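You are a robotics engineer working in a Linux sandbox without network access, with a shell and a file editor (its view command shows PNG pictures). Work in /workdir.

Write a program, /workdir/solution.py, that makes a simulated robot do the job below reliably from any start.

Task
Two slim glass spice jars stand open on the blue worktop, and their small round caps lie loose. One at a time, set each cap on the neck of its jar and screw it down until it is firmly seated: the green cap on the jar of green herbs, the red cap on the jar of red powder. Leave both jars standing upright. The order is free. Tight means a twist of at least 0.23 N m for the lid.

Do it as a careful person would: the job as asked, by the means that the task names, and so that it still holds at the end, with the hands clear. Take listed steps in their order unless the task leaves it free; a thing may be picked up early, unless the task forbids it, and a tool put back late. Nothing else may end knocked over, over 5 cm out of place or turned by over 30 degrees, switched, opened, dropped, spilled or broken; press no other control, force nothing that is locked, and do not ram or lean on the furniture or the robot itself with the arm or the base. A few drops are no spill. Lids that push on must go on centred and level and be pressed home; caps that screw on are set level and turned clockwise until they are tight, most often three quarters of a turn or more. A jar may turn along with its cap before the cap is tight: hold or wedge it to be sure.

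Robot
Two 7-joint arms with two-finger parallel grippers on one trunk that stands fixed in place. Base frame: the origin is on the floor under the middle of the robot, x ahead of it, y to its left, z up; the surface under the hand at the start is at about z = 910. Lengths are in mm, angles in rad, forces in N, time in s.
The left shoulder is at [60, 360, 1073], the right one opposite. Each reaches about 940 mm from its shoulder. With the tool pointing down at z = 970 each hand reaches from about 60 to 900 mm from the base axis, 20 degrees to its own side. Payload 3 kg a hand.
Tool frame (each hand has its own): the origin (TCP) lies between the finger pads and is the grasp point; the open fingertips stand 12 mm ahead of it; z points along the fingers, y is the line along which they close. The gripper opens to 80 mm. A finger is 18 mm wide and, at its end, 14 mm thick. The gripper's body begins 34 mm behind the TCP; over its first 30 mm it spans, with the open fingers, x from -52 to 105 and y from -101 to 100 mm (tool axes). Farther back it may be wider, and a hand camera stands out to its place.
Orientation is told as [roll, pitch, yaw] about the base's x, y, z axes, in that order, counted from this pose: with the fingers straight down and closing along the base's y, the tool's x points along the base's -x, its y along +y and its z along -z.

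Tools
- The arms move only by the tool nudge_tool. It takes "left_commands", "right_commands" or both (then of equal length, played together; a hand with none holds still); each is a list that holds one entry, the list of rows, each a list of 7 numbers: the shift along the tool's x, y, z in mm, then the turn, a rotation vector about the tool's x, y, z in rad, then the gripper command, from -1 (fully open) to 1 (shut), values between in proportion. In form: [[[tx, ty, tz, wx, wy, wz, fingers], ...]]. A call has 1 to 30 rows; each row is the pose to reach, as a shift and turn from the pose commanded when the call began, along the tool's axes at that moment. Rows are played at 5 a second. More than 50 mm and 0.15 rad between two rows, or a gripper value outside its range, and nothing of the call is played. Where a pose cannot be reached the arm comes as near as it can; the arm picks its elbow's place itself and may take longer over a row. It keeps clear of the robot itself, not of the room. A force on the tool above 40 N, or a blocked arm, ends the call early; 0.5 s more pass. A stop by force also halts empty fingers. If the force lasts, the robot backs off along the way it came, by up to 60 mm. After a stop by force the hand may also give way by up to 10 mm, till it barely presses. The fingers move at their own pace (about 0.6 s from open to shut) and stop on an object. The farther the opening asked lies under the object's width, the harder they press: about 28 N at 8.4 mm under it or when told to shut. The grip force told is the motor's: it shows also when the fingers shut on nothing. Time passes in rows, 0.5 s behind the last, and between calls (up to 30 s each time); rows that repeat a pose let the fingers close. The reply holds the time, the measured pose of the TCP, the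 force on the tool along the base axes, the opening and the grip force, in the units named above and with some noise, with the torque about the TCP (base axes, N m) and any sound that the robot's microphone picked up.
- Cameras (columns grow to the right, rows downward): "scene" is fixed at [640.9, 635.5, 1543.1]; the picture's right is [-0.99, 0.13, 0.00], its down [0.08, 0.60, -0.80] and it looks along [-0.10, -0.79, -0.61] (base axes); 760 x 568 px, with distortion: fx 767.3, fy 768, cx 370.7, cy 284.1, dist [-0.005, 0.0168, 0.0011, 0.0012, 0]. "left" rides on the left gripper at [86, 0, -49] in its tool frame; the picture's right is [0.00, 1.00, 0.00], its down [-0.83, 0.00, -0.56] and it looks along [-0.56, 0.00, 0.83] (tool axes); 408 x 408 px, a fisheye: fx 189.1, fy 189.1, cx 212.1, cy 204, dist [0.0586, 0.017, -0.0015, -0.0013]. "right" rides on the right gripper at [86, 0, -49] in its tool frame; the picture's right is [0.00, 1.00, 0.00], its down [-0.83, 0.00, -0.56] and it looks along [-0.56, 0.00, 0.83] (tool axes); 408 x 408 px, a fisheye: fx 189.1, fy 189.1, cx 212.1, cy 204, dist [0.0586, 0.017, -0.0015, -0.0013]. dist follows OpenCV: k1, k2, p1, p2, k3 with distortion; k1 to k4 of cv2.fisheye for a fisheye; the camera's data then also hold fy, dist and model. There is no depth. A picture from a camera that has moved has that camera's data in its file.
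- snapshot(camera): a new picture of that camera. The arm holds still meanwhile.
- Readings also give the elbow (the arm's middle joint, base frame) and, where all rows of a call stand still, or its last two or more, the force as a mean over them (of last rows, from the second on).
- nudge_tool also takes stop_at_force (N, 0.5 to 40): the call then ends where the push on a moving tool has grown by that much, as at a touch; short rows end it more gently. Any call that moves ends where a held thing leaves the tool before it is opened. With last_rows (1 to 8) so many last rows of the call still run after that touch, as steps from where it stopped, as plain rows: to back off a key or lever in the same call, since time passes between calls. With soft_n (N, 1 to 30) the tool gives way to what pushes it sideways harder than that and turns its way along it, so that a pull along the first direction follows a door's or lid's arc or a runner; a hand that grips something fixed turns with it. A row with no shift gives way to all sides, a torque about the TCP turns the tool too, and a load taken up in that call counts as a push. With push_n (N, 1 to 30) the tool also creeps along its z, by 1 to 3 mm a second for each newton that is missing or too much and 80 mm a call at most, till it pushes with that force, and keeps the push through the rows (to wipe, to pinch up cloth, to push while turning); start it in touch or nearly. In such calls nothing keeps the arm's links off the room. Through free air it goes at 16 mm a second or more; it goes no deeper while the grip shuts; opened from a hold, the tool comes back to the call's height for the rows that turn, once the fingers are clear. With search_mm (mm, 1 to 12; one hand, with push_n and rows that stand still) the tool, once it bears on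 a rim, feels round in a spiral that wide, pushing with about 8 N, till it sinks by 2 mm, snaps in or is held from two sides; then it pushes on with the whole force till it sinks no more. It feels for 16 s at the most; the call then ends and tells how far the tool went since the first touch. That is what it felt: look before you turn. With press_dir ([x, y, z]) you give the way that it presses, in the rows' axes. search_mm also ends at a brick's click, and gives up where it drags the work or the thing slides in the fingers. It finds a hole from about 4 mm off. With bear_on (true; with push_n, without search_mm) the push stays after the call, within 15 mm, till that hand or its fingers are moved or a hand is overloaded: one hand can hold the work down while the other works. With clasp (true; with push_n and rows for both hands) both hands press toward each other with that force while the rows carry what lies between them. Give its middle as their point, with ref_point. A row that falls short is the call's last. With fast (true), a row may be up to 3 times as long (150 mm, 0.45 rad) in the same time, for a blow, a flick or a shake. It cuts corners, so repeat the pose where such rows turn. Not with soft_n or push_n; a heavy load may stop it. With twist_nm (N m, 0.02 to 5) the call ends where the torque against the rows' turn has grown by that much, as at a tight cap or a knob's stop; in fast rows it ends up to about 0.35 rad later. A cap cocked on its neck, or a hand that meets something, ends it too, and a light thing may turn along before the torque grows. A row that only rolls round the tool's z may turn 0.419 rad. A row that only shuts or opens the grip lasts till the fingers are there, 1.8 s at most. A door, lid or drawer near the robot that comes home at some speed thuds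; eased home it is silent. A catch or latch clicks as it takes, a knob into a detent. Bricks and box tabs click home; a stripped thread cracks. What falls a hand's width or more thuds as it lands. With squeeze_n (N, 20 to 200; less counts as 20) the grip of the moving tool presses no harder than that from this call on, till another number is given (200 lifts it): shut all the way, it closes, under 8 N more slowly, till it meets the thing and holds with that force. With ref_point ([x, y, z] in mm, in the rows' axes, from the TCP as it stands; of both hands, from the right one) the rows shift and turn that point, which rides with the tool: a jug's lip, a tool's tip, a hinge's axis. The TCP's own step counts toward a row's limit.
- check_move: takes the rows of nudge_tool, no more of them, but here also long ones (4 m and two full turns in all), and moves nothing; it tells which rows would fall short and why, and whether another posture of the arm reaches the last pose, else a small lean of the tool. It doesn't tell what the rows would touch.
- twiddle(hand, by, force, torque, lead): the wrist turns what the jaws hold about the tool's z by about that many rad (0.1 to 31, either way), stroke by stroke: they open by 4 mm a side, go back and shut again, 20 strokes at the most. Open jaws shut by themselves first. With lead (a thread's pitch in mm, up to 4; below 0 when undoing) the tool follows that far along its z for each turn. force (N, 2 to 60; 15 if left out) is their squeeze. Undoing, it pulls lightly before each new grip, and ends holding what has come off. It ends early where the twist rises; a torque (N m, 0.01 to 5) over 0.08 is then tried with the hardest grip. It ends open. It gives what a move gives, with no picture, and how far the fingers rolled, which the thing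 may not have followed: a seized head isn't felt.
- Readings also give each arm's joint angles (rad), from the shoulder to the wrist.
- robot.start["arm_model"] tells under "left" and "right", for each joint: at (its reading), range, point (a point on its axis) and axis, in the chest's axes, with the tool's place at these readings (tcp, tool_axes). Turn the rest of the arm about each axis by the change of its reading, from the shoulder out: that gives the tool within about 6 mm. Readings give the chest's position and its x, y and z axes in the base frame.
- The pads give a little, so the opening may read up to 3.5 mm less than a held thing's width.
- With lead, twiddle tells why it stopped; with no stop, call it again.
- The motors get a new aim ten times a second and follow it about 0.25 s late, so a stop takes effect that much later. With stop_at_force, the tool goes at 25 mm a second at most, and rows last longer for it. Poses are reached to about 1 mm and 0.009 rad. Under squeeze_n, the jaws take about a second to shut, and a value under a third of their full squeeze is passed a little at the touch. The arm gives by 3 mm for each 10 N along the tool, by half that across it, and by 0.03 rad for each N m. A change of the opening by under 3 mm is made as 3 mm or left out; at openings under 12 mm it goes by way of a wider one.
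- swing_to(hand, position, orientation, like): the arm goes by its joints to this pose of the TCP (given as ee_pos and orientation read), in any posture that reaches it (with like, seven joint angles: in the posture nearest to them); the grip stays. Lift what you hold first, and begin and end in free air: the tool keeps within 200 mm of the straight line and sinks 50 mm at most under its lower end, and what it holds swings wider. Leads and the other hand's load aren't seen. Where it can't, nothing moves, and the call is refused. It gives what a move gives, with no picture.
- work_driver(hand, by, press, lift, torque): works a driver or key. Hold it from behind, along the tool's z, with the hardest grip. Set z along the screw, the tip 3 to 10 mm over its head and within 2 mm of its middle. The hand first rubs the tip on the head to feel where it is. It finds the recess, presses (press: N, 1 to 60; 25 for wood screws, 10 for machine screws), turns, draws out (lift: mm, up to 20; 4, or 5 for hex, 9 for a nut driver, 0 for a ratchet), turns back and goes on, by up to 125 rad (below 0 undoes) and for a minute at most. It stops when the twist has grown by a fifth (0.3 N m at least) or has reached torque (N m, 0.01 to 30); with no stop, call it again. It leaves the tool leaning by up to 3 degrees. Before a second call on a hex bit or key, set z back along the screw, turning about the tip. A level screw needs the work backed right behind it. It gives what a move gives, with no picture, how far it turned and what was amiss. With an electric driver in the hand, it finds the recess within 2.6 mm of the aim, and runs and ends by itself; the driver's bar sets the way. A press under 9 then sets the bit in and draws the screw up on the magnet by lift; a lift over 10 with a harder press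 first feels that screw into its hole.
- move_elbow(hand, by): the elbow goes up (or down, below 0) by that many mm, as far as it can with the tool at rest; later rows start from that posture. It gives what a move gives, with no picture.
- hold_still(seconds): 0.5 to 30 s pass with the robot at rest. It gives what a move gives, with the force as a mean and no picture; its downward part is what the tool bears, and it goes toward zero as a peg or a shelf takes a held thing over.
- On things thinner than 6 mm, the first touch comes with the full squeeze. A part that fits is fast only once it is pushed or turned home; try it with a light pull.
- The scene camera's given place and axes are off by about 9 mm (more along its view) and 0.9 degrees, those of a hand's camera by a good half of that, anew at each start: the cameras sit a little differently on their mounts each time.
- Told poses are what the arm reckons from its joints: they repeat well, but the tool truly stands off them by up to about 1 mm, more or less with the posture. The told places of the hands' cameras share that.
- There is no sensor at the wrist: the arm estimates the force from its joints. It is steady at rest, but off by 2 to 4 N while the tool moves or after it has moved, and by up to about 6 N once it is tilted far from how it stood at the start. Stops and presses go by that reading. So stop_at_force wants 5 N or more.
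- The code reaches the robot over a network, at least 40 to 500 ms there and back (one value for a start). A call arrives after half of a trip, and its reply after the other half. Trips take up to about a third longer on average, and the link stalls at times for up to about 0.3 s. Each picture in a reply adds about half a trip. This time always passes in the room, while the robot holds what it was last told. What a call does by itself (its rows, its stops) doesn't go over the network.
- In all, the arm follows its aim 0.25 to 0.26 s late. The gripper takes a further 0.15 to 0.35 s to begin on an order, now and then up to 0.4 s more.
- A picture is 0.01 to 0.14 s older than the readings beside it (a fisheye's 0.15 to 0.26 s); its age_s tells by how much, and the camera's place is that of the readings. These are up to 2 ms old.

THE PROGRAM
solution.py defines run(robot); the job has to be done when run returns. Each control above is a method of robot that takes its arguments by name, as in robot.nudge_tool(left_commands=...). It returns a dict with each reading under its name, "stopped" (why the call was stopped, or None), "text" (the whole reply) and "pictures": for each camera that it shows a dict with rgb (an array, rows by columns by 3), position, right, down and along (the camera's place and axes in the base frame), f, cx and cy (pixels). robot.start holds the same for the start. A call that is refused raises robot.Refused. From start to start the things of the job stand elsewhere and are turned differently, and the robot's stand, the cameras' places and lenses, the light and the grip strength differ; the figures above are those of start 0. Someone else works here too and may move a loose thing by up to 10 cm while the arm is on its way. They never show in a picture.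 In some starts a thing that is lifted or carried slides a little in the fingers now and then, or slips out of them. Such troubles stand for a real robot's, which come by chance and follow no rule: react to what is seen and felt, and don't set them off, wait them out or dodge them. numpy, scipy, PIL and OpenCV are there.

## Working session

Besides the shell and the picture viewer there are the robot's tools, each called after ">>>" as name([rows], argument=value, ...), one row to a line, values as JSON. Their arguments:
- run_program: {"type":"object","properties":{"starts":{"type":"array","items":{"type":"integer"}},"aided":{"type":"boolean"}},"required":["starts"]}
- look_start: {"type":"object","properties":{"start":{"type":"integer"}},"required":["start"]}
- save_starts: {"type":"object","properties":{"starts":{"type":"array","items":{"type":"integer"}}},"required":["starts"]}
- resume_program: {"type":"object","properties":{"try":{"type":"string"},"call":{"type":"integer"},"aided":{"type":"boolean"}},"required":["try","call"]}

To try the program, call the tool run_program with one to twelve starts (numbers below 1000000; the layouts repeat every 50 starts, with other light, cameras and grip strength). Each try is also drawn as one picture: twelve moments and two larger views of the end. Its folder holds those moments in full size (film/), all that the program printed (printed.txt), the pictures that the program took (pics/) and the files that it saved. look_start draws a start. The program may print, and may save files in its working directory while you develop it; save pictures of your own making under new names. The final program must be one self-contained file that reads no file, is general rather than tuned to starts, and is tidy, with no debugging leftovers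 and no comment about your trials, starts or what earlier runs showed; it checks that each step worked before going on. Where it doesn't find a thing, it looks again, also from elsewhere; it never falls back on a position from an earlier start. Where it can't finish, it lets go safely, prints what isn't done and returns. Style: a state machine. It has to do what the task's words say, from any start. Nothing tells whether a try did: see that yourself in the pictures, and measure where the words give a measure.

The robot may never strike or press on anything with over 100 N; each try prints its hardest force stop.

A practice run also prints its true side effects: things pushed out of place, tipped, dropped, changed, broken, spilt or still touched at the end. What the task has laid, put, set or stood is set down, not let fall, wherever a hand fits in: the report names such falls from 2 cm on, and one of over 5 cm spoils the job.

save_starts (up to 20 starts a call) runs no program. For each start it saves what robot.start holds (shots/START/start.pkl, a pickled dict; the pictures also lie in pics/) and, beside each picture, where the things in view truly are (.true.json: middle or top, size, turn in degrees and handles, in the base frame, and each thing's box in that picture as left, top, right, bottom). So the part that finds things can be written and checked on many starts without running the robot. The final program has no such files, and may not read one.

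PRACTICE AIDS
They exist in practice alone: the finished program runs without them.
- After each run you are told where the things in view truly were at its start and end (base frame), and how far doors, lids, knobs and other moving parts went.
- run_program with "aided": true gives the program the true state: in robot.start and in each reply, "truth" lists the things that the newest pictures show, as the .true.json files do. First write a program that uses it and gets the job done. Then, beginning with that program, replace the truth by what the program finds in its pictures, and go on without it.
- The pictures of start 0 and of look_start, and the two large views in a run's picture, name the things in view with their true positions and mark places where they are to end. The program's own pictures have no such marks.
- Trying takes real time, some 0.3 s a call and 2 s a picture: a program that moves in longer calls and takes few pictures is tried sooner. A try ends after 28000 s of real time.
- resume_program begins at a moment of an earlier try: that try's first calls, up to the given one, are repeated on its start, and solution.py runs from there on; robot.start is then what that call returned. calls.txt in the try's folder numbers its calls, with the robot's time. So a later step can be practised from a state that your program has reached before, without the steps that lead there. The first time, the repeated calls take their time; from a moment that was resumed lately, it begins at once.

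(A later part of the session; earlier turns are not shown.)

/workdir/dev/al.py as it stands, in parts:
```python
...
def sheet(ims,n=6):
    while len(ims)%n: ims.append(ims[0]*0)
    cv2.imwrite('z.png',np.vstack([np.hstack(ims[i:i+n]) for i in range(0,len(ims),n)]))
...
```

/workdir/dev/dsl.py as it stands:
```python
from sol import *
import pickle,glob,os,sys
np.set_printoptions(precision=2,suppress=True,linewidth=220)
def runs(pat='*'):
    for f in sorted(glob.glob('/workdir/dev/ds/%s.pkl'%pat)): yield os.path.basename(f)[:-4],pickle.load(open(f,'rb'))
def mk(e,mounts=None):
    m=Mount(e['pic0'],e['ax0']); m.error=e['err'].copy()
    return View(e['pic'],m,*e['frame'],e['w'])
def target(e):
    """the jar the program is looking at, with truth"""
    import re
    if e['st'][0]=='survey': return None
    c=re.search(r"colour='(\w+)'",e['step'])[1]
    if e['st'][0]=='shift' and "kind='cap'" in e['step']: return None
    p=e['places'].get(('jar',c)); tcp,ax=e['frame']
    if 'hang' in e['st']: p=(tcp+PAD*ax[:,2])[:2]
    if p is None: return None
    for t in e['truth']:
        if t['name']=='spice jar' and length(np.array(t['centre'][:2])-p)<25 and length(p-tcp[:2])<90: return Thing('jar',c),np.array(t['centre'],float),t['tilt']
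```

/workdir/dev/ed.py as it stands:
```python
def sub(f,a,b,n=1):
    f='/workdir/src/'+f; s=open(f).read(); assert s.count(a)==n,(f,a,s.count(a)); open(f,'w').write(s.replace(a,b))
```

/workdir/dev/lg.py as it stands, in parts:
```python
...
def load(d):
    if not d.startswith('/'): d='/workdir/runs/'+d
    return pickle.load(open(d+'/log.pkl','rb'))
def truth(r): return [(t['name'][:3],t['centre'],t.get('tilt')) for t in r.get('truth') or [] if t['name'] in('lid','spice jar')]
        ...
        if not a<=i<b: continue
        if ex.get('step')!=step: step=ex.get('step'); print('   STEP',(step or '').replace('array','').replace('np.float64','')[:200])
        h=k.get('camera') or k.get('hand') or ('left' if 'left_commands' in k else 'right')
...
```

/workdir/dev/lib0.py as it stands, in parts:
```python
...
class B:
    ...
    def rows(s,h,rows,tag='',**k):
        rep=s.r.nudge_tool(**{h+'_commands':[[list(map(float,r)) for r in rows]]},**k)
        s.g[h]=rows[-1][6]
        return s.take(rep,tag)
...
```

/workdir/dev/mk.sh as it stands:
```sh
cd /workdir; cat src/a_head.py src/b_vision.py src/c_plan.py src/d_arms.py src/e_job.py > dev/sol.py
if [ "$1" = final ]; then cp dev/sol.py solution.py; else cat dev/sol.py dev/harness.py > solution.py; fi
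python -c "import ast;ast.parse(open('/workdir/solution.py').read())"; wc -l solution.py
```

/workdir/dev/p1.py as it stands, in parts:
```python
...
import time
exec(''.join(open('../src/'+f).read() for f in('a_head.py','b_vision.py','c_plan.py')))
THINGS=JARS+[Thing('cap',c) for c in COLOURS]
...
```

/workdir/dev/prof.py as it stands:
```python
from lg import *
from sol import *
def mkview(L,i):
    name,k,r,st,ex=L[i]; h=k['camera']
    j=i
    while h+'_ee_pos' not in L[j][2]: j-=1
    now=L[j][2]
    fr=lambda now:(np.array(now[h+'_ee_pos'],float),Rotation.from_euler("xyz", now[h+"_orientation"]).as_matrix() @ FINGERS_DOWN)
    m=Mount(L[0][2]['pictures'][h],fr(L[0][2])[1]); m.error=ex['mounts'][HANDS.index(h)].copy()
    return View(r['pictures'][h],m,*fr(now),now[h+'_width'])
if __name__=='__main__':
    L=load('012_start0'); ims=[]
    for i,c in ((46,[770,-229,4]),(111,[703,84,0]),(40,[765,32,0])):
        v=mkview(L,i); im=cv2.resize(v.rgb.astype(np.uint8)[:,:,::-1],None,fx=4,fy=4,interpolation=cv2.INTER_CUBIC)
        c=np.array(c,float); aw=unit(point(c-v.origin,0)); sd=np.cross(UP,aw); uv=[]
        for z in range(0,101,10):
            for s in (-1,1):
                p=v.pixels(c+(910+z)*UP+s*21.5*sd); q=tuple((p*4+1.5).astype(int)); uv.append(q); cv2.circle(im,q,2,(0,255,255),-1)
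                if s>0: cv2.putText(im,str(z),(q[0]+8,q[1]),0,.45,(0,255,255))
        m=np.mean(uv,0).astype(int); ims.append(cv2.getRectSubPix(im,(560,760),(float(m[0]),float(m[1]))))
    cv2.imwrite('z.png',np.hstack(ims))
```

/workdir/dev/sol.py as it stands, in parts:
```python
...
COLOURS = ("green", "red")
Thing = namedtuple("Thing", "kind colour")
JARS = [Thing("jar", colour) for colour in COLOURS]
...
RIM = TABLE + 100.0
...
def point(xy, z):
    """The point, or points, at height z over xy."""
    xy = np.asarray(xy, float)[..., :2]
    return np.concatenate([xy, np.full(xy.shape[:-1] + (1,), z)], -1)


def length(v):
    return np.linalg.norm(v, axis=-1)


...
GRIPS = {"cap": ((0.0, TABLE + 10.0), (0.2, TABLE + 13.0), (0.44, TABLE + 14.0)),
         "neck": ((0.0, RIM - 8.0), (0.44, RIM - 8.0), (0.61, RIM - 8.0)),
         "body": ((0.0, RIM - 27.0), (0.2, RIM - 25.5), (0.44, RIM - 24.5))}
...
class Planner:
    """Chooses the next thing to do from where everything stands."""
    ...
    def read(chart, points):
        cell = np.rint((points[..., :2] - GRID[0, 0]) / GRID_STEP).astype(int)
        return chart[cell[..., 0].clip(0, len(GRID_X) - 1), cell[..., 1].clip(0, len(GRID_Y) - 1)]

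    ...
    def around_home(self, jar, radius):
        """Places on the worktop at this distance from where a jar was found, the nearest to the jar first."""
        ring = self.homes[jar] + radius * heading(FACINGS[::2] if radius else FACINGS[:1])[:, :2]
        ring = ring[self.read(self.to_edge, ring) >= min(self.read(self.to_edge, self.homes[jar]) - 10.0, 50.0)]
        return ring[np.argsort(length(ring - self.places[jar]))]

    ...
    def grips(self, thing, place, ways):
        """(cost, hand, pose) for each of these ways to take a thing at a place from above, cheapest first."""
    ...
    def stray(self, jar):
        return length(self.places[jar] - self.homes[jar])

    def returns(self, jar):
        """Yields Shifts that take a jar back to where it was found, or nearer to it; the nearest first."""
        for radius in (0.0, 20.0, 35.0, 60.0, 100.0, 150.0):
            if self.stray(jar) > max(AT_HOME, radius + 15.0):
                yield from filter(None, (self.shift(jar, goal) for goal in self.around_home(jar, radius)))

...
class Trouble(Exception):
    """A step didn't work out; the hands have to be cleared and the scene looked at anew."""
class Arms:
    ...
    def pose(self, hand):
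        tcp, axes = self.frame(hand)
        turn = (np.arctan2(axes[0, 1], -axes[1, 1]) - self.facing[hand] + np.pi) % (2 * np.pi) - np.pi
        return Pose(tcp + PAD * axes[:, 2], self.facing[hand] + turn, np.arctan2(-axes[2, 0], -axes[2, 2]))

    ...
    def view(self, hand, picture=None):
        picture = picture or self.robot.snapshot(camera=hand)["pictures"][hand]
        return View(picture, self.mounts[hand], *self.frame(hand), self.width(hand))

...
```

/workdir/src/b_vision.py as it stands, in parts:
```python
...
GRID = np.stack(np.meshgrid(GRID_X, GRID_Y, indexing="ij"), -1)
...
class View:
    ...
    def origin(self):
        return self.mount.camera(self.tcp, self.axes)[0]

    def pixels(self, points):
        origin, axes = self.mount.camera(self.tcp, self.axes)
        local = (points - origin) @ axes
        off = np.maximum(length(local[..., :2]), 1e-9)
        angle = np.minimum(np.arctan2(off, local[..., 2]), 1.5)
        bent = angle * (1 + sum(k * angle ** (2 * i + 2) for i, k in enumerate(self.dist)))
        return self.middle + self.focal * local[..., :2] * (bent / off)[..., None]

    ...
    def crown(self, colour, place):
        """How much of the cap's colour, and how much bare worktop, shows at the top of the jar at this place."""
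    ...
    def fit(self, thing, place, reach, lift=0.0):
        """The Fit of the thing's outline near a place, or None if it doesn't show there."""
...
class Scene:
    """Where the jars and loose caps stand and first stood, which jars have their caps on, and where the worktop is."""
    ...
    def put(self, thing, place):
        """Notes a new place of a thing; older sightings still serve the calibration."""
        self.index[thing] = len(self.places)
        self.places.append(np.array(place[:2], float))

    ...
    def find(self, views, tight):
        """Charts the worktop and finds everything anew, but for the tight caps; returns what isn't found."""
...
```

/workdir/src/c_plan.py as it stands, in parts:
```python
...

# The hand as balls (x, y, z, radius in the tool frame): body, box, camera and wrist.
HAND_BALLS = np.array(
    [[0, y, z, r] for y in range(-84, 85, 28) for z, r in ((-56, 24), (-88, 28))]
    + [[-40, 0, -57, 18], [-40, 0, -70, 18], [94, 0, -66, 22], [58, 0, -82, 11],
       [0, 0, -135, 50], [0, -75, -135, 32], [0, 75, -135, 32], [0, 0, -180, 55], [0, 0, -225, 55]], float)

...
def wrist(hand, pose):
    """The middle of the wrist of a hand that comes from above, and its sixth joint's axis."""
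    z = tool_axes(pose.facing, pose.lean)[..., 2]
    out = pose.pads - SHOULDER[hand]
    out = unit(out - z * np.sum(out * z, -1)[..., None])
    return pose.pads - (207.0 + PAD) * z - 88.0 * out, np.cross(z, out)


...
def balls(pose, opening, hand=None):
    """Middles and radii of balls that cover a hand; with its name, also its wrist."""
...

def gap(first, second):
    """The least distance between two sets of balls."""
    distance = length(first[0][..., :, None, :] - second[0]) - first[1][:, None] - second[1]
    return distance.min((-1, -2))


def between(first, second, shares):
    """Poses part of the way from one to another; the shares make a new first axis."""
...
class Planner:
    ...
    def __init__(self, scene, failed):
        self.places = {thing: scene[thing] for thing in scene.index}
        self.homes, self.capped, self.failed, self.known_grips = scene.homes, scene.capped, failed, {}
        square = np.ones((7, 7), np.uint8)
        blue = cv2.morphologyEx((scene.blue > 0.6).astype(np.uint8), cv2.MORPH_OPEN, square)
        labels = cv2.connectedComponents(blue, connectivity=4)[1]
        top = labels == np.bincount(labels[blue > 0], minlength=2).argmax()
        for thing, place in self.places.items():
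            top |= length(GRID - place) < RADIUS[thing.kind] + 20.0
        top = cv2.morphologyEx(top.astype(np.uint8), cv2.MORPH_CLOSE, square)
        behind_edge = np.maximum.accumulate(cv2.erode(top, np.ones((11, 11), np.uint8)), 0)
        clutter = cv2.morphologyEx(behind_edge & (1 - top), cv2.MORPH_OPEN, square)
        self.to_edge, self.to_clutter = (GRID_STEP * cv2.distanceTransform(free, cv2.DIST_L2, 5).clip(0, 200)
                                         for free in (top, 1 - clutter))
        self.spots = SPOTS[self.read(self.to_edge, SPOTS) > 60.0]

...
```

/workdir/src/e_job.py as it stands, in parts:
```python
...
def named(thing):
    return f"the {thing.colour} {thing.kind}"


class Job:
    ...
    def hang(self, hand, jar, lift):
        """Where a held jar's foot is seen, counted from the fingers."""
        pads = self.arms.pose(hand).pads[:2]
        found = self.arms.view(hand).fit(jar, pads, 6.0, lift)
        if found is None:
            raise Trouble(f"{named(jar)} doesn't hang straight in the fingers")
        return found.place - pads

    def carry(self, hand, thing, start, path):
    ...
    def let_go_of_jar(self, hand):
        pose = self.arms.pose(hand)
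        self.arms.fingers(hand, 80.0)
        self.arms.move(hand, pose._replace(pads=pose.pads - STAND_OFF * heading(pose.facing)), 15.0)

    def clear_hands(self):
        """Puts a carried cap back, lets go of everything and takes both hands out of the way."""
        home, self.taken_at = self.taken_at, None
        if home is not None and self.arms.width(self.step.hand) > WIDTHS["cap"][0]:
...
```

```bash
cd /workdir/dev; cat > q5.py <<'EOF'
from dsl import *
from al import sheet
ims=[]
for name,E in runs('030_start22'):
    g=[e for e in E if e['st'][0]=='survey' and e['i']>100]
    for e in g:
        v=mk(e); t=[t for t in e['truth'] if t['name']=='spice jar' and length(np.array(t['centre'][:2])-[539,-240])<20]
        p=np.array([539.,-240]); print(e['i'],e['h'],np.array(v.crown('red',p)),round(length(p-v.origin[:2])/(v.origin[2]-RIM),2))
        m=v.pixels(point(p,RIM-20)); ims.append(cv2.resize(cv2.getRectSubPix(v.rgb.astype(np.uint8)[:,:,::-1].copy(),(100,100),(float(m[0]),float(m[1]))),(300,300),interpolation=cv2.INTER_CUBIC))
sheet(ims,6)
EOF
python q5.py
```

```text
142 left [0. 0.] 1.16
144 left [0. 0.] 1.73
146 left [0. 0.] 1.74
150 right [0. 0.] 0.35
152 right [0. 0.] 0.18
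154 right [0. 0.] 0.58
157 right [0. 0.] 0.67
159 right [0.6 0. ] 1.02
161 right [0.4 0. ] 1.4
```

View /workdir/dev/z.png

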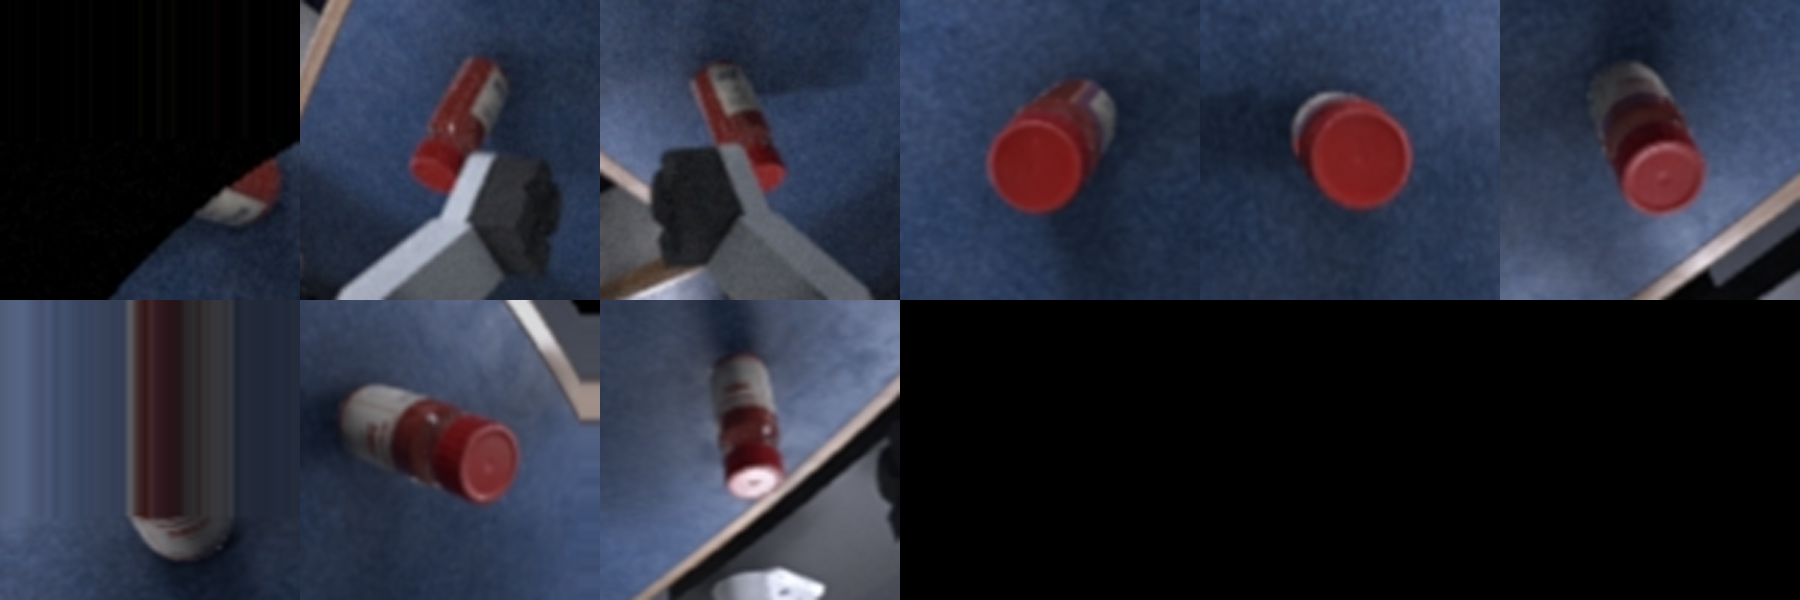

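```bash
cd /workdir/dev; cat > q6.py <<'EOF'
from dsl import *
from lg import load
name=sys.argv[1]
L=load(name); st=None
for e in L[1:]:
    if e[4].get('step')!=st: st=e[4]['step']; print(st.replace('array','').replace('np.float64','')[:230])
E=next(runs(name))[1]; g=[e for e in E if e['st'][0]=='survey'][:6]; ms={}; V=[]
for e in g:
    v=mk(e); v.mount=ms.setdefault(e['h'],v.mount); V.append(v)
S=Scene([ms['left'],ms['right']]); S.find(V,set()); print(S.homes)
S.index={}
for t,p in L[-1][4]['places'].items(): S.put(Thing(*t),p); print(t,p)
S.capped=set(COLOURS); P=Planner(S,[])
for j in JARS:
    print(j,P.stray(j),'edge home',P.read(P.to_edge,S.homes[j]),len(P.grips(j,S[j],GRIPS['body'])),len(P.grips(j,S.homes[j],GRIPS['body'])),[len(P.around_home(j,r)) for r in (0,20,35)],len(list(P.returns(j))))
im=np.dstack([S.blue*255,np.minimum(P.to_edge*2,255),(P.to_clutter<1)*255]).astype(np.uint8); im=cv2.resize(im,None,fx=4,fy=4,interpolation=cv2.INTER_NEAREST)
for j in JARS:
    for p,c in((S[j],(255,255,255)),(S.homes[j],(0,0,0))): cv2.circle(im,tuple(((p-GRID[0,0])/5*4)[::-1].astype(int)),17,c,2)
cv2.imwrite('z.png',im[::-1,::-1])
EOF
python q6.py 030_start18
```

```text
None
Shift(thing=Thing(kind='jar', colour='green'), hand='right', grip=Pose(pads=([ 725.67534292, -142.23407501, 1002.        ]), facing=(2.8797932657906435), lean=0.0), path=[([ 695.36445379, -124.73407501])])
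Capping(colour='green', hand='right', grip=Pose(pads=([561.14716331, -30.40337474, 921.5       ]), facing=(3.4033920413889427), lean=0.0), holder='left', bearing=(4.71238898038469))
Shift(thing=Thing(kind='jar', colour='red'), hand='right', grip=Pose(pads=([ 661.84856394, -325.81066951, 1002.        ]), facing=(2.8797932657906435), lean=0.0), path=[([ 620., -200.]), ([ 590., -140.])])
Capping(colour='red', hand='right', grip=Pose(pads=([ 560.99265588, -230.92580676,  921.5       ]), facing=(4.71238898038469), lean=0.0), holder='left', bearing=(4.974188368183839))
Shift(thing=Thing(kind='jar', colour='red'), hand='right', grip=Pose(pads=([ 590.08260057, -140.98337196,  984.5       ]), facing=(2.8797932657906435), lean=0.2), path=[([ 631.82272438, -273.94995105])])
None
{Thing(kind='cap', colour='green'): array([561.1, -29.9]), Thing(kind='cap', colour='red'): array([ 560.7, -231.1]), Thing(kind='jar', colour='green'): array([ 725.9, -141.9]), Thing(kind='jar', colour='red'): array([ 662., -326.])}
('jar', 'green') [ 693.4 -124.7]
('jar', 'red') [ 631.5 -273.1]
Thing(kind='jar', colour='green') 36.76707090674512 edge home 164.76747 69 58 [1, 12, 12] 0
Thing(kind='jar', colour='red') 61.0464113622705 edge home 0.0 11 0 [1, 12, 12] 0
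```

View /workdir/dev/z.png

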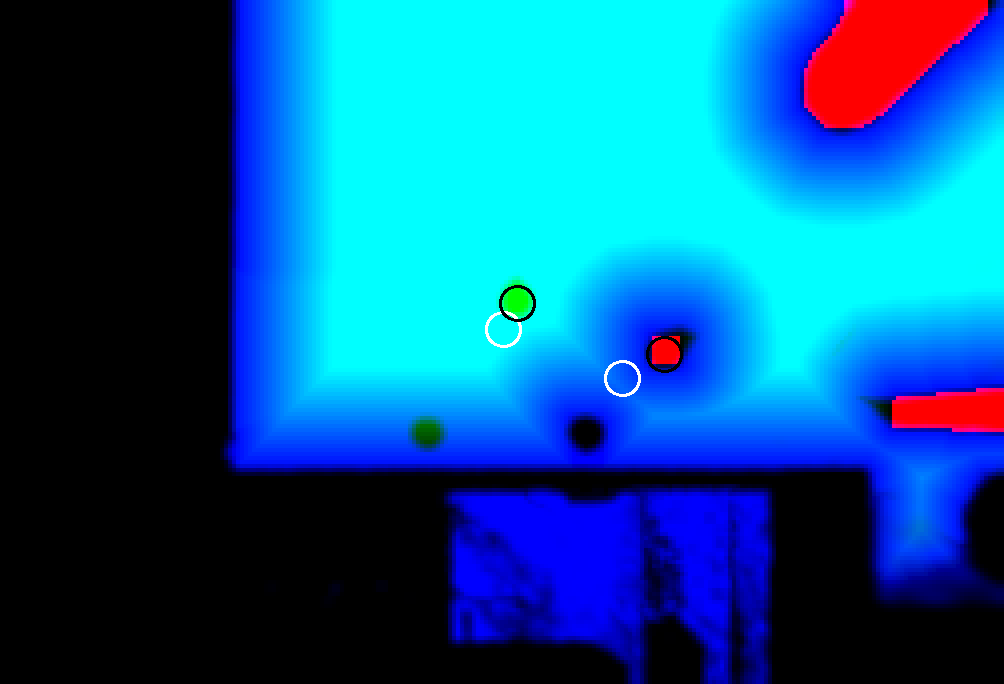

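```bash
cd /workdir/dev; python - <<'EOF'
from ed import sub
sub('c_plan.py','''        for thing, place in self.places.items():
            top |= length''','''        for thing, place in [*self.places.items(), *self.homes.items()]:
            top |= length''')
sub('c_plan.py','''def gap(first, second):
    """The least distance between two sets of balls."""
    distance = length(first[0][..., :, None, :] - second[0]) - first[1][:, None] - second[1]
    return distance.min((-1, -2))


''','')
sub('c_plan.py','''# The hand as balls (x, y, z, radius in the tool frame): body, box, camera and wrist.''','''# The hand as balls (x, y, z, radius in the tool frame): body, box, camera, its line of sight, and wrist.''')
sub('c_plan.py','''[58, 0, -82, 11],
''','''[58, 0, -82, 11], [60, 0, -10, 12],
''')
EOF
sh mk.sh; time python p1.py | awk '{print $1,$2,$(NF-2),$(NF-1),$NF, gsub(/\|/,"|")}' | paste - - - - 
```

```text
1200 solution.py
0 3.4 END 0 2 6	1 0.4 END 0 0 2	2 3.3 END 2 3 6	3 0.4 END 0 0 2
4 3.5 END 33 2 5	5 3.4 END 1 0 6	6 0.9 END 0 0 4	7 1.4 END 0 0 4
8 1.0 END 0 2 4	9 2.2 END 19 0 4	10 3.7 END 1 0 6	11 3.1 END 1 0 4
12 4.3 END 0 3 7	13 2.6 END 34 1 5	14 2.2 END 3 0 6	15 2.2 END 0 2 5
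16 0.5 END 0 32 3	17 2.5 END 1 0 6	18 1.7 END 35 1 5	19 1.7 END 0 1 4
20 0.4 END 0 0 2	21 1.8 END 0 0 4	22 1.4 END 0 1 4	23 1.4 END 0 2 4
24 0.3 END 0 0 2	25 3.8 END 2 0 4	26 1.6 END 33 0 3	27 2.6 END 0 1 5
28 2.2 END 35 2 5	29 2.4 END 38 0 5	30 1.7 END 0 2 4	31 3.9 END 1 2 6
32 4.0 END 0 0 6	33 0.4 END 0 0 2	34 0.9 END 0 39 3	35 1.6 END 34 0 3
36 0.4 END 0 0 2	37 2.8 END 33 1 5	38 3.6 END 2 1 6	39 1.4 END 0 34 3
89 3 89 3 89 3 0			
real	2m22.864s
user	2m17.400s
sys	0m5.530s
```

```bash
cd /workdir/dev; python - <<'EOF'
from ed import sub
sub('e_job.py','''        pads = self.arms.pose(hand).pads[:2]
        found = self.arms.view(hand).fit(jar, pads, 6.0, lift)
        if found is None:
            raise Trouble(f"{named(jar)} doesn't hang straight in the fingers")
        return found.place - pads
''','''        pose = self.arms.pose(hand)
        found = self.arms.view(hand).fit(jar, pose.pads[:2], 6.0, lift)
        if found is None:
            self.arms.failed.append((hand, pose))
            raise Trouble(f"{named(jar)} doesn't hang straight in the fingers")
        return found.place - pose.pads[:2]
''')
EOF
sh mk.sh; cd ../runs; grep -l -i "left the tool\|doesn't hold the cap\|no longer" */printed.txt; grep -h -i "left the tool\|doesn't hold\|no longer" */printed.txt | sort | uniq -c; cat > ../dev/q7.py <<'EOF'
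from lg import *
import glob,os
for d in sorted(glob.glob('/workdir/runs/0*_start*')):
    if not os.path.exists(d+'/log.pkl'): continue
    try: L=load(d)
    except Exception: continue
    out=[]; rel=None; held=0; t0=None
    for i,e in enumerate(L):
        if len(e)<4: break
        name,k,r,st=e[:4]
        if name!='nudge_tool' or not st or st[0] not in('fetch_cap','set_on'): continue
        h='left' if 'left_commands' in k else 'right'
        if r['stopped'] and 'left the tool' in r['stopped']: out.append('LEFT@%d'%i)
        if not 35<r[h+'_width']<40: rel=None; continue
        for t in r.get('truth') or []:
            d3=np.array(t['centre'])-r[h+'_ee_pos']
            if t['name']=='lid' and np.linalg.norm(d3)<25:
                if rel is not None and (np.linalg.norm(d3-rel)>2.5 or t.get('tilt',0)>4): out.append('slide@%d %s t%s'%(i,(d3-rel).round(),t.get('tilt')))
                rel=d3
    if out: print(os.path.basename(d),out[:5])
EOF
cd ../dev; python q7.py
```

```text
1201 solution.py
016_start0/printed.txt
016_start5/printed.txt
016_start6/printed.txt
024_start3/printed.txt
      4 fetch_cap: the green cap is no longer where it was
      1 trouble the left hand didn't get to its place: stopped in row 5 (left hand): the held thing left the tool; the commanded pose is now the measured one
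      1 trouble the right hand didn't get to its place: stopped in row 4 (right hand): the held thing left the tool; the commanded pose is now the measured one
      1 trouble the right hand didn't get to its place: stopped in row 5 (right hand): the held thing left the tool; the commanded pose is now the measured one
012_start0 ['slide@124 [ 0. -1. -3.] t1']
```

```bash
cd /workdir/dev; cat ../runs/024_start3/printed.txt | head; python - <<'EOF'
from lg import *
for name in ('024_start3','016_start0','016_start5','016_start6','012_start3'):
    try: L=load(name)
    except Exception as e: print(name,e); continue
    seen=[]
    for i,e in enumerate(L):
        r=e[2]
        if r.get('stopped') and 'left the tool' in r['stopped']: print(name,i,e[3],r['left_width'],r['right_width'],truth(L[i-1][2]),truth(r))
        if name=='024_start3':
            for t in truth(r):
                if t[0]=='lid' and t[1][2]<925 and not any(np.abs(np.array(t[1])-s).max()<5 for s in seen): seen.append(np.array(t[1])); print(i,e[3][:1],t)
EOF
```

```text
fetch_cap: the green cap is no longer where it was
fetch_cap: the green cap is no longer where it was
fetch_cap: the green cap is no longer where it was
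fetch_cap: the green cap is no longer where it was
screw: the left hand didn't get to its place: out of reach
screw: the left hand didn't get to its place: out of reach
screw: the left hand didn't get to its place: out of reach
screw: the left hand didn't get to its place: out of reach
screw: the left hand didn't get to its place: out of reach
screw: the left hand didn't get to its place: out of reach
0 [] ('lid', [467.0, -180.0, 919.0], 0)
0 [] ('lid', [467.0, 20.0, 919.0], 0)
78 ['recover'] ('lid', [455.0, 19.0, 919.0], 0)
119 ['recover'] ('lid', [448.0, 19.0, 919.0], 0)
016_start0 68 ['go', 'move', 'play'] 60.2 23.1 [('spi', [651.0, 70.0, 960.0], 0), ('spi', [751.0, -10.0, 978.0], 0), ('lid', [570.0, 159.0, 919.0], 0), ('lid', [560.0, -229.0, 919.0], 0)] [('spi', [651.0, 70.0, 960.0], 0), ('spi', [746.0, -38.0, 962.0], 14), ('lid', [560.0, -229.0, 919.0], 0), ('lid', [570.0, 159.0, 919.0], 0)]
016_start5 31 ['go', 'move', 'play'] 0.0 80.0 [('spi', [728.0, 166.0, 960.0], 0), ('spi', [766.0, 71.0, 960.0], 0), ('lid', [566.0, -105.0, 937.0], 0), ('lid', [570.0, 189.0, 919.0], 0)] [('spi', [728.0, 166.0, 960.0], 0), ('spi', [766.0, 71.0, 960.0], 0), ('lid', [558.0, -129.0, 919.0], 0), ('lid', [570.0, 189.0, 919.0], 0)]
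016_start6 43 ['go', 'move', 'play'] 80.0 0.0 [('spi', [620.0, -291.0, 960.0], 0), ('spi', [482.0, -311.0, 960.0], 0), ('lid', [570.0, -100.0, 937.0], 0), ('lid', [570.0, 100.0, 919.0], 0)] [('spi', [620.0, -291.0, 960.0], 0), ('spi', [482.0, -311.0, 960.0], 0), ('lid', [604.0, -124.0, 919.0], 0), ('lid', [570.0, 100.0, 919.0], 0)]
```

```bash
cd /workdir/dev; python - <<'EOF'
from lg import *
for name,c in (('016_start5',31),('016_start6',43),('016_start0',68)):
    L=load(name)
    for i in range(c-4,c+2):
        n,k,r,st=L[i][:4]
        if n!='nudge_tool': continue
        h='left' if 'left_commands' in k else 'right'; rows=np.array(k[h+'_commands'][0])
        print(name,i,'t%.1f'%r['time'],st[:2],len(rows),rows[-1].round(2),{a:b for a,b in k.items() if 'commands' not in a},r[h+'_ee_pos'],r[h+'_width'],r[h+'_grip_force'],(r['stopped'] or '')[:50])
EOF
ls ../runs/016_start5 ../runs/021_start5 ../runs/024_start5; cat ../runs/021_start{0,5,6}/printed.txt ../runs/024_start{0,5}/printed.txt  ../runs/025_start6/printed.txt | cut -c1-150
```

```text
016_start5 27 t57.7 ['go', 'move'] 4 [-32.   32.   14.5   0.   -0.    0.    1. ] {} [567.7, -58.0, 945.3] 38.2 35.0 
016_start5 29 t59.2 ['go', 'move'] 4 [-30.7  31.5  14.8  -0.    0.   -0.    1. ] {} [566.6, -103.7, 945.0] 38.2 34.8 
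016_start5 31 t61.0 ['go', 'move'] 5 [-32.6  31.7  15.5   0.    0.   -0.    1. ] {} [563.4, -147.7, 945.6] 0.0 24.8 stopped in row 5 (left hand): the held thing left 
../runs/016_start5:
calls.txt
film
film.png
log.pkl
pics
printed.txt
solution.py

../runs/021_start5:
calls.txt
film
film.png
pics
printed.txt
solution.py

../runs/024_start5:
calls.txt
film
film.png
log.pkl
pics
printed.txt
solution.py
solution.py:454: RuntimeWarning: overflow encountered in multiply
  self.to_edge = GRID_STEP * cv2.distanceTransform(top, cv2.DIST_L2, 5)
solution.py:455: RuntimeWarning: overflow encountered in multiply
  self.to_clutter = GRID_STEP * cv2.distanceTransform(top | (1 - behind_edge), cv2.DIST_L2, 5)
n | 6 | aloft 66 | SLIP v1 n3 dt9.4 cum37 h6 -> 8,78,-11/0
solution.py:454: RuntimeWarning: overflow encountered in multiply
  self.to_edge = GRID_STEP * cv2.distanceTransform(top, cv2.DIST_L2, 5)
solution.py:455: RuntimeWarning: overflow encountered in multiply
  self.to_clutter = GRID_STEP * cv2.distanceTransform(top | (1 - behind_edge), cv2.DIST_L2, 5)
n | 6 | aloft 57
solution.py:454: RuntimeWarning: overflow encountered in multiply
  self.to_edge = GRID_STEP * cv2.distanceTransform(top, cv2.DIST_L2, 5)
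solution.py:455: RuntimeWarning: overflow encountered in multiply
  self.to_clutter = GRID_STEP * cv2.distanceTransform(top | (1 - behind_edge), cv2.DIST_L2, 5)
n | 6 | aloft 60
shift: the red jar has slid in the fingers
total 4.78 0.03
total 4.76 0.03
Both caps are on tight.
total 4.75 0.02
total 4.77 0.02
Both caps are on tight.
shift: the red jar doesn't show where it should
shift: the red jar doesn't show where it should
total 5.02 0.04
total 5.25 0.07
Both caps are on tight.Traceback (most recent call last):
  File "<stdin>", line 5, in <module>
IndexError: list index out of range
```

```bash
cd /workdir/runs; for d in 017* 018* 019* 020* 021*; do echo -n "$d: "; grep -v "Warning\|self.to_" $d/printed.txt | cut -c1-260 | tr '\n' ' '; echo; done; sed -n '/^def run/,$p' 021_start0/solution.py | tail -50
```

```text
017_start0: -24,46,-158/90 w59.8 
018_start0: -1,-1,-43/0 w32.9 | -2,1,-43/0 w32.9 | -1,0,-43/0 w32.9 | -1,0,-48/1 w32.5 | -2,0,-49/1 w32.5 | -2,-0,-48/1 w32.5 | -3,-1,-48/3 w32.5 | -7,-1,-47/7 w32.5 | -10,-1,-46/11 w32.2 | -15,-1,-45/18 w32.5 | -18,0,-44/22 w32.2 
019_start5: t1.1 -0,0,-5/0 w38.4 | t2.0 0,-0,-4/0 w38.2 | t3.0 -0,-1,-4/0 w38.2 | t4.0 0,-0,-4/0 w38.2 | t5.1 135,-35,-112/60 w19.9! | 152,-41,-125/180 w0.0 
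020_start6: t1.1 0,-0,-4/0 w38.6 | t2.3 20,1,-65/0 w0.0! | 20,1,-65/0 w0.0 
021_start0: n | 6 | aloft 66 | SLIP v1 n3 dt9.4 cum37 h6 -> 8,78,-11/0 
021_start10: n | 6 | aloft 61 
021_start11: n | 6 | aloft 62 
021_start12: n | 6 | aloft 57 
021_start13: n | 0 | aloft 0 
021_start14: n | 6 | aloft 54 | SLIP v1 n2 dt4.0 cum20 h110 -> 1,-0,-115/0 
021_start15: n | 6 | aloft 59 | slide v1 n5 -0,0,-5/0>-1,-0,-8/0 
021_start5: n | 6 | aloft 57 
021_start6: n | 6 | aloft 60 
021_start7: n | 6 | aloft 58 
021_start8: n | 6 | aloft 71 
021_start9: n | 6 | aloft 49 | SLIP v0 n1 dt1.3 cum9 h111 -> 50,11,-116/180 
        for h in HANDS: self.facing[h] = self.pose(h).facing
        self.opening = {h: (0.0 if self.now[h + "_grip_force"] > 5 else 60.0) for h in HANDS}
        self.failed = []
    def rel(self, hand, name="spice jar"):
        P = self.pose(hand); p = P.pads
        t = min([t for t in self.now["truth"] if t["name"] == name], key=lambda t: length(np.array(t["centre"][:2]) - p[:2]))
        d = np.array(t["centre"]) - p; h = heading(P.facing)
        return "%.0f,%.0f,%.0f/%d w%.1f%s" % (d @ h, d @ np.cross(UP, h), d[2], t["tilt"], self.width(hand), "!" if self.now["stopped"] else "")
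def run(robot):
    A = Lite(robot); h = "left"; A.park("right")
    seed = int(np.asarray(robot.start["pictures"]["left"]["rgb"]).sum()) % 3
    def lids():
        robot.snapshot(camera=h); A.still(h, 1)
        return [t for t in A.now["truth"] if t["name"] == "lid"]
    A.travel(h, Pose(np.array([520., 0, 1180]), np.pi, 0.0))
    aloft, events, log = 0.0, 0, []
    jars = [np.array(t["centre"][:2]) for t in robot.start["truth"] if t["name"] == "spice jar"]
    caps = [t for t in lids()]
    for n in range(7):
        variant = (seed + events) % 3
        lean = (CAP_LEAN, 0.0, CAP_LEAN)[variant]; shut = (0.0, 0.0, 36.0)[variant]
        best = None
        for t in caps:
            if t["tilt"] > 5 or t["centre"][2] < 900: continue
            P = Planner({Thing("cap", "red"): np.array(t["centre"][:2]), **{Thing("jar", str(i)): j for i, j in enumerate(jars)}}, np.ones(GRID.shape[:2]), [])
            pose = Pose(point(t["centre"], GRIP_Z["cap"]), FACINGS, lean); f = wound(h, pose)[0]
            ok = in_reach(h, pose) & in_reach(h, pose._replace(pads=point(pose.pads, TRAVEL_Z)), 10) & (P.room(balls(pose, SPAN, h), P.others(Thing("cap", "red"))) > 20)
            if ok.any(): best = (t, f[ok][np.argmin(np.abs(f[ok] - 1.8))])
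        if best is None: break
        t, f = best; xy = np.array(t["centre"][:2]); over = lambda z, d=0: Pose(point(xy + d * heading(f)[:2], z), f, lean)
        try:
            A.opening[h] = 60.0; A.travel(h, over(TRAVEL_Z)); lids(); A.go(h, over(950.), 30.); A.go(h, over(GRIP_Z["cap"]), 8.0, within=1.0)
        except Trouble as e:
            log.append("T"); break
        A.fingers(h, shut); A.still(h, 3); t0 = A.now["time"]; r0 = A.rel(h, "lid"); z = A.pose(h).pads[2]; slip = False; rs = []
        for p, step in ((over(z + 110), 45.), (over(z + 110, 8), 2.), (over(z + 110), 2.), (over(z + 110, 8), 2.), (over(z + 110), 2.), (over(z + 4), 45.)):
            slip = A.move(h, p, step) or A.width(h) < 37
            if slip: break
            rs.append(A.rel(h, "lid").split(" ")[0])
        dt = A.now["time"] - t0; aloft += dt
        if slip:
            zz = A.pose(h).pads[2] - z; A.still(h, 12); events += 1
            log.append("SLIP v%d n%d dt%.1f cum%.0f h%.0f -> %s" % (variant, n, dt, aloft, zz, A.rel(h, "lid").split(" ")[0]))
        else:
            v = np.array([[float(x) for x in r.replace("/", ",").split(",")] for r in rs])
            if np.ptp(v, axis=0).max() > 2: log.append("slide v%d n%d %s>%s" % (variant, n, r0.split(" ")[0], rs[-1]))
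            A.height(h, z - 3, 1.5, stop_at_force=5)
        A.fingers(h, 60.0); A.height(h, TRAVEL_Z); caps = lids()
    print("n", n, "aloft %.0f" % aloft, *log, sep=" | ")
    A.go(h, Pose(np.array([250., 430, 1250]), np.pi, 0.0))
```

```bash
cd /workdir; sh dev/mk.sh
```

```text
1201 solution.py
```

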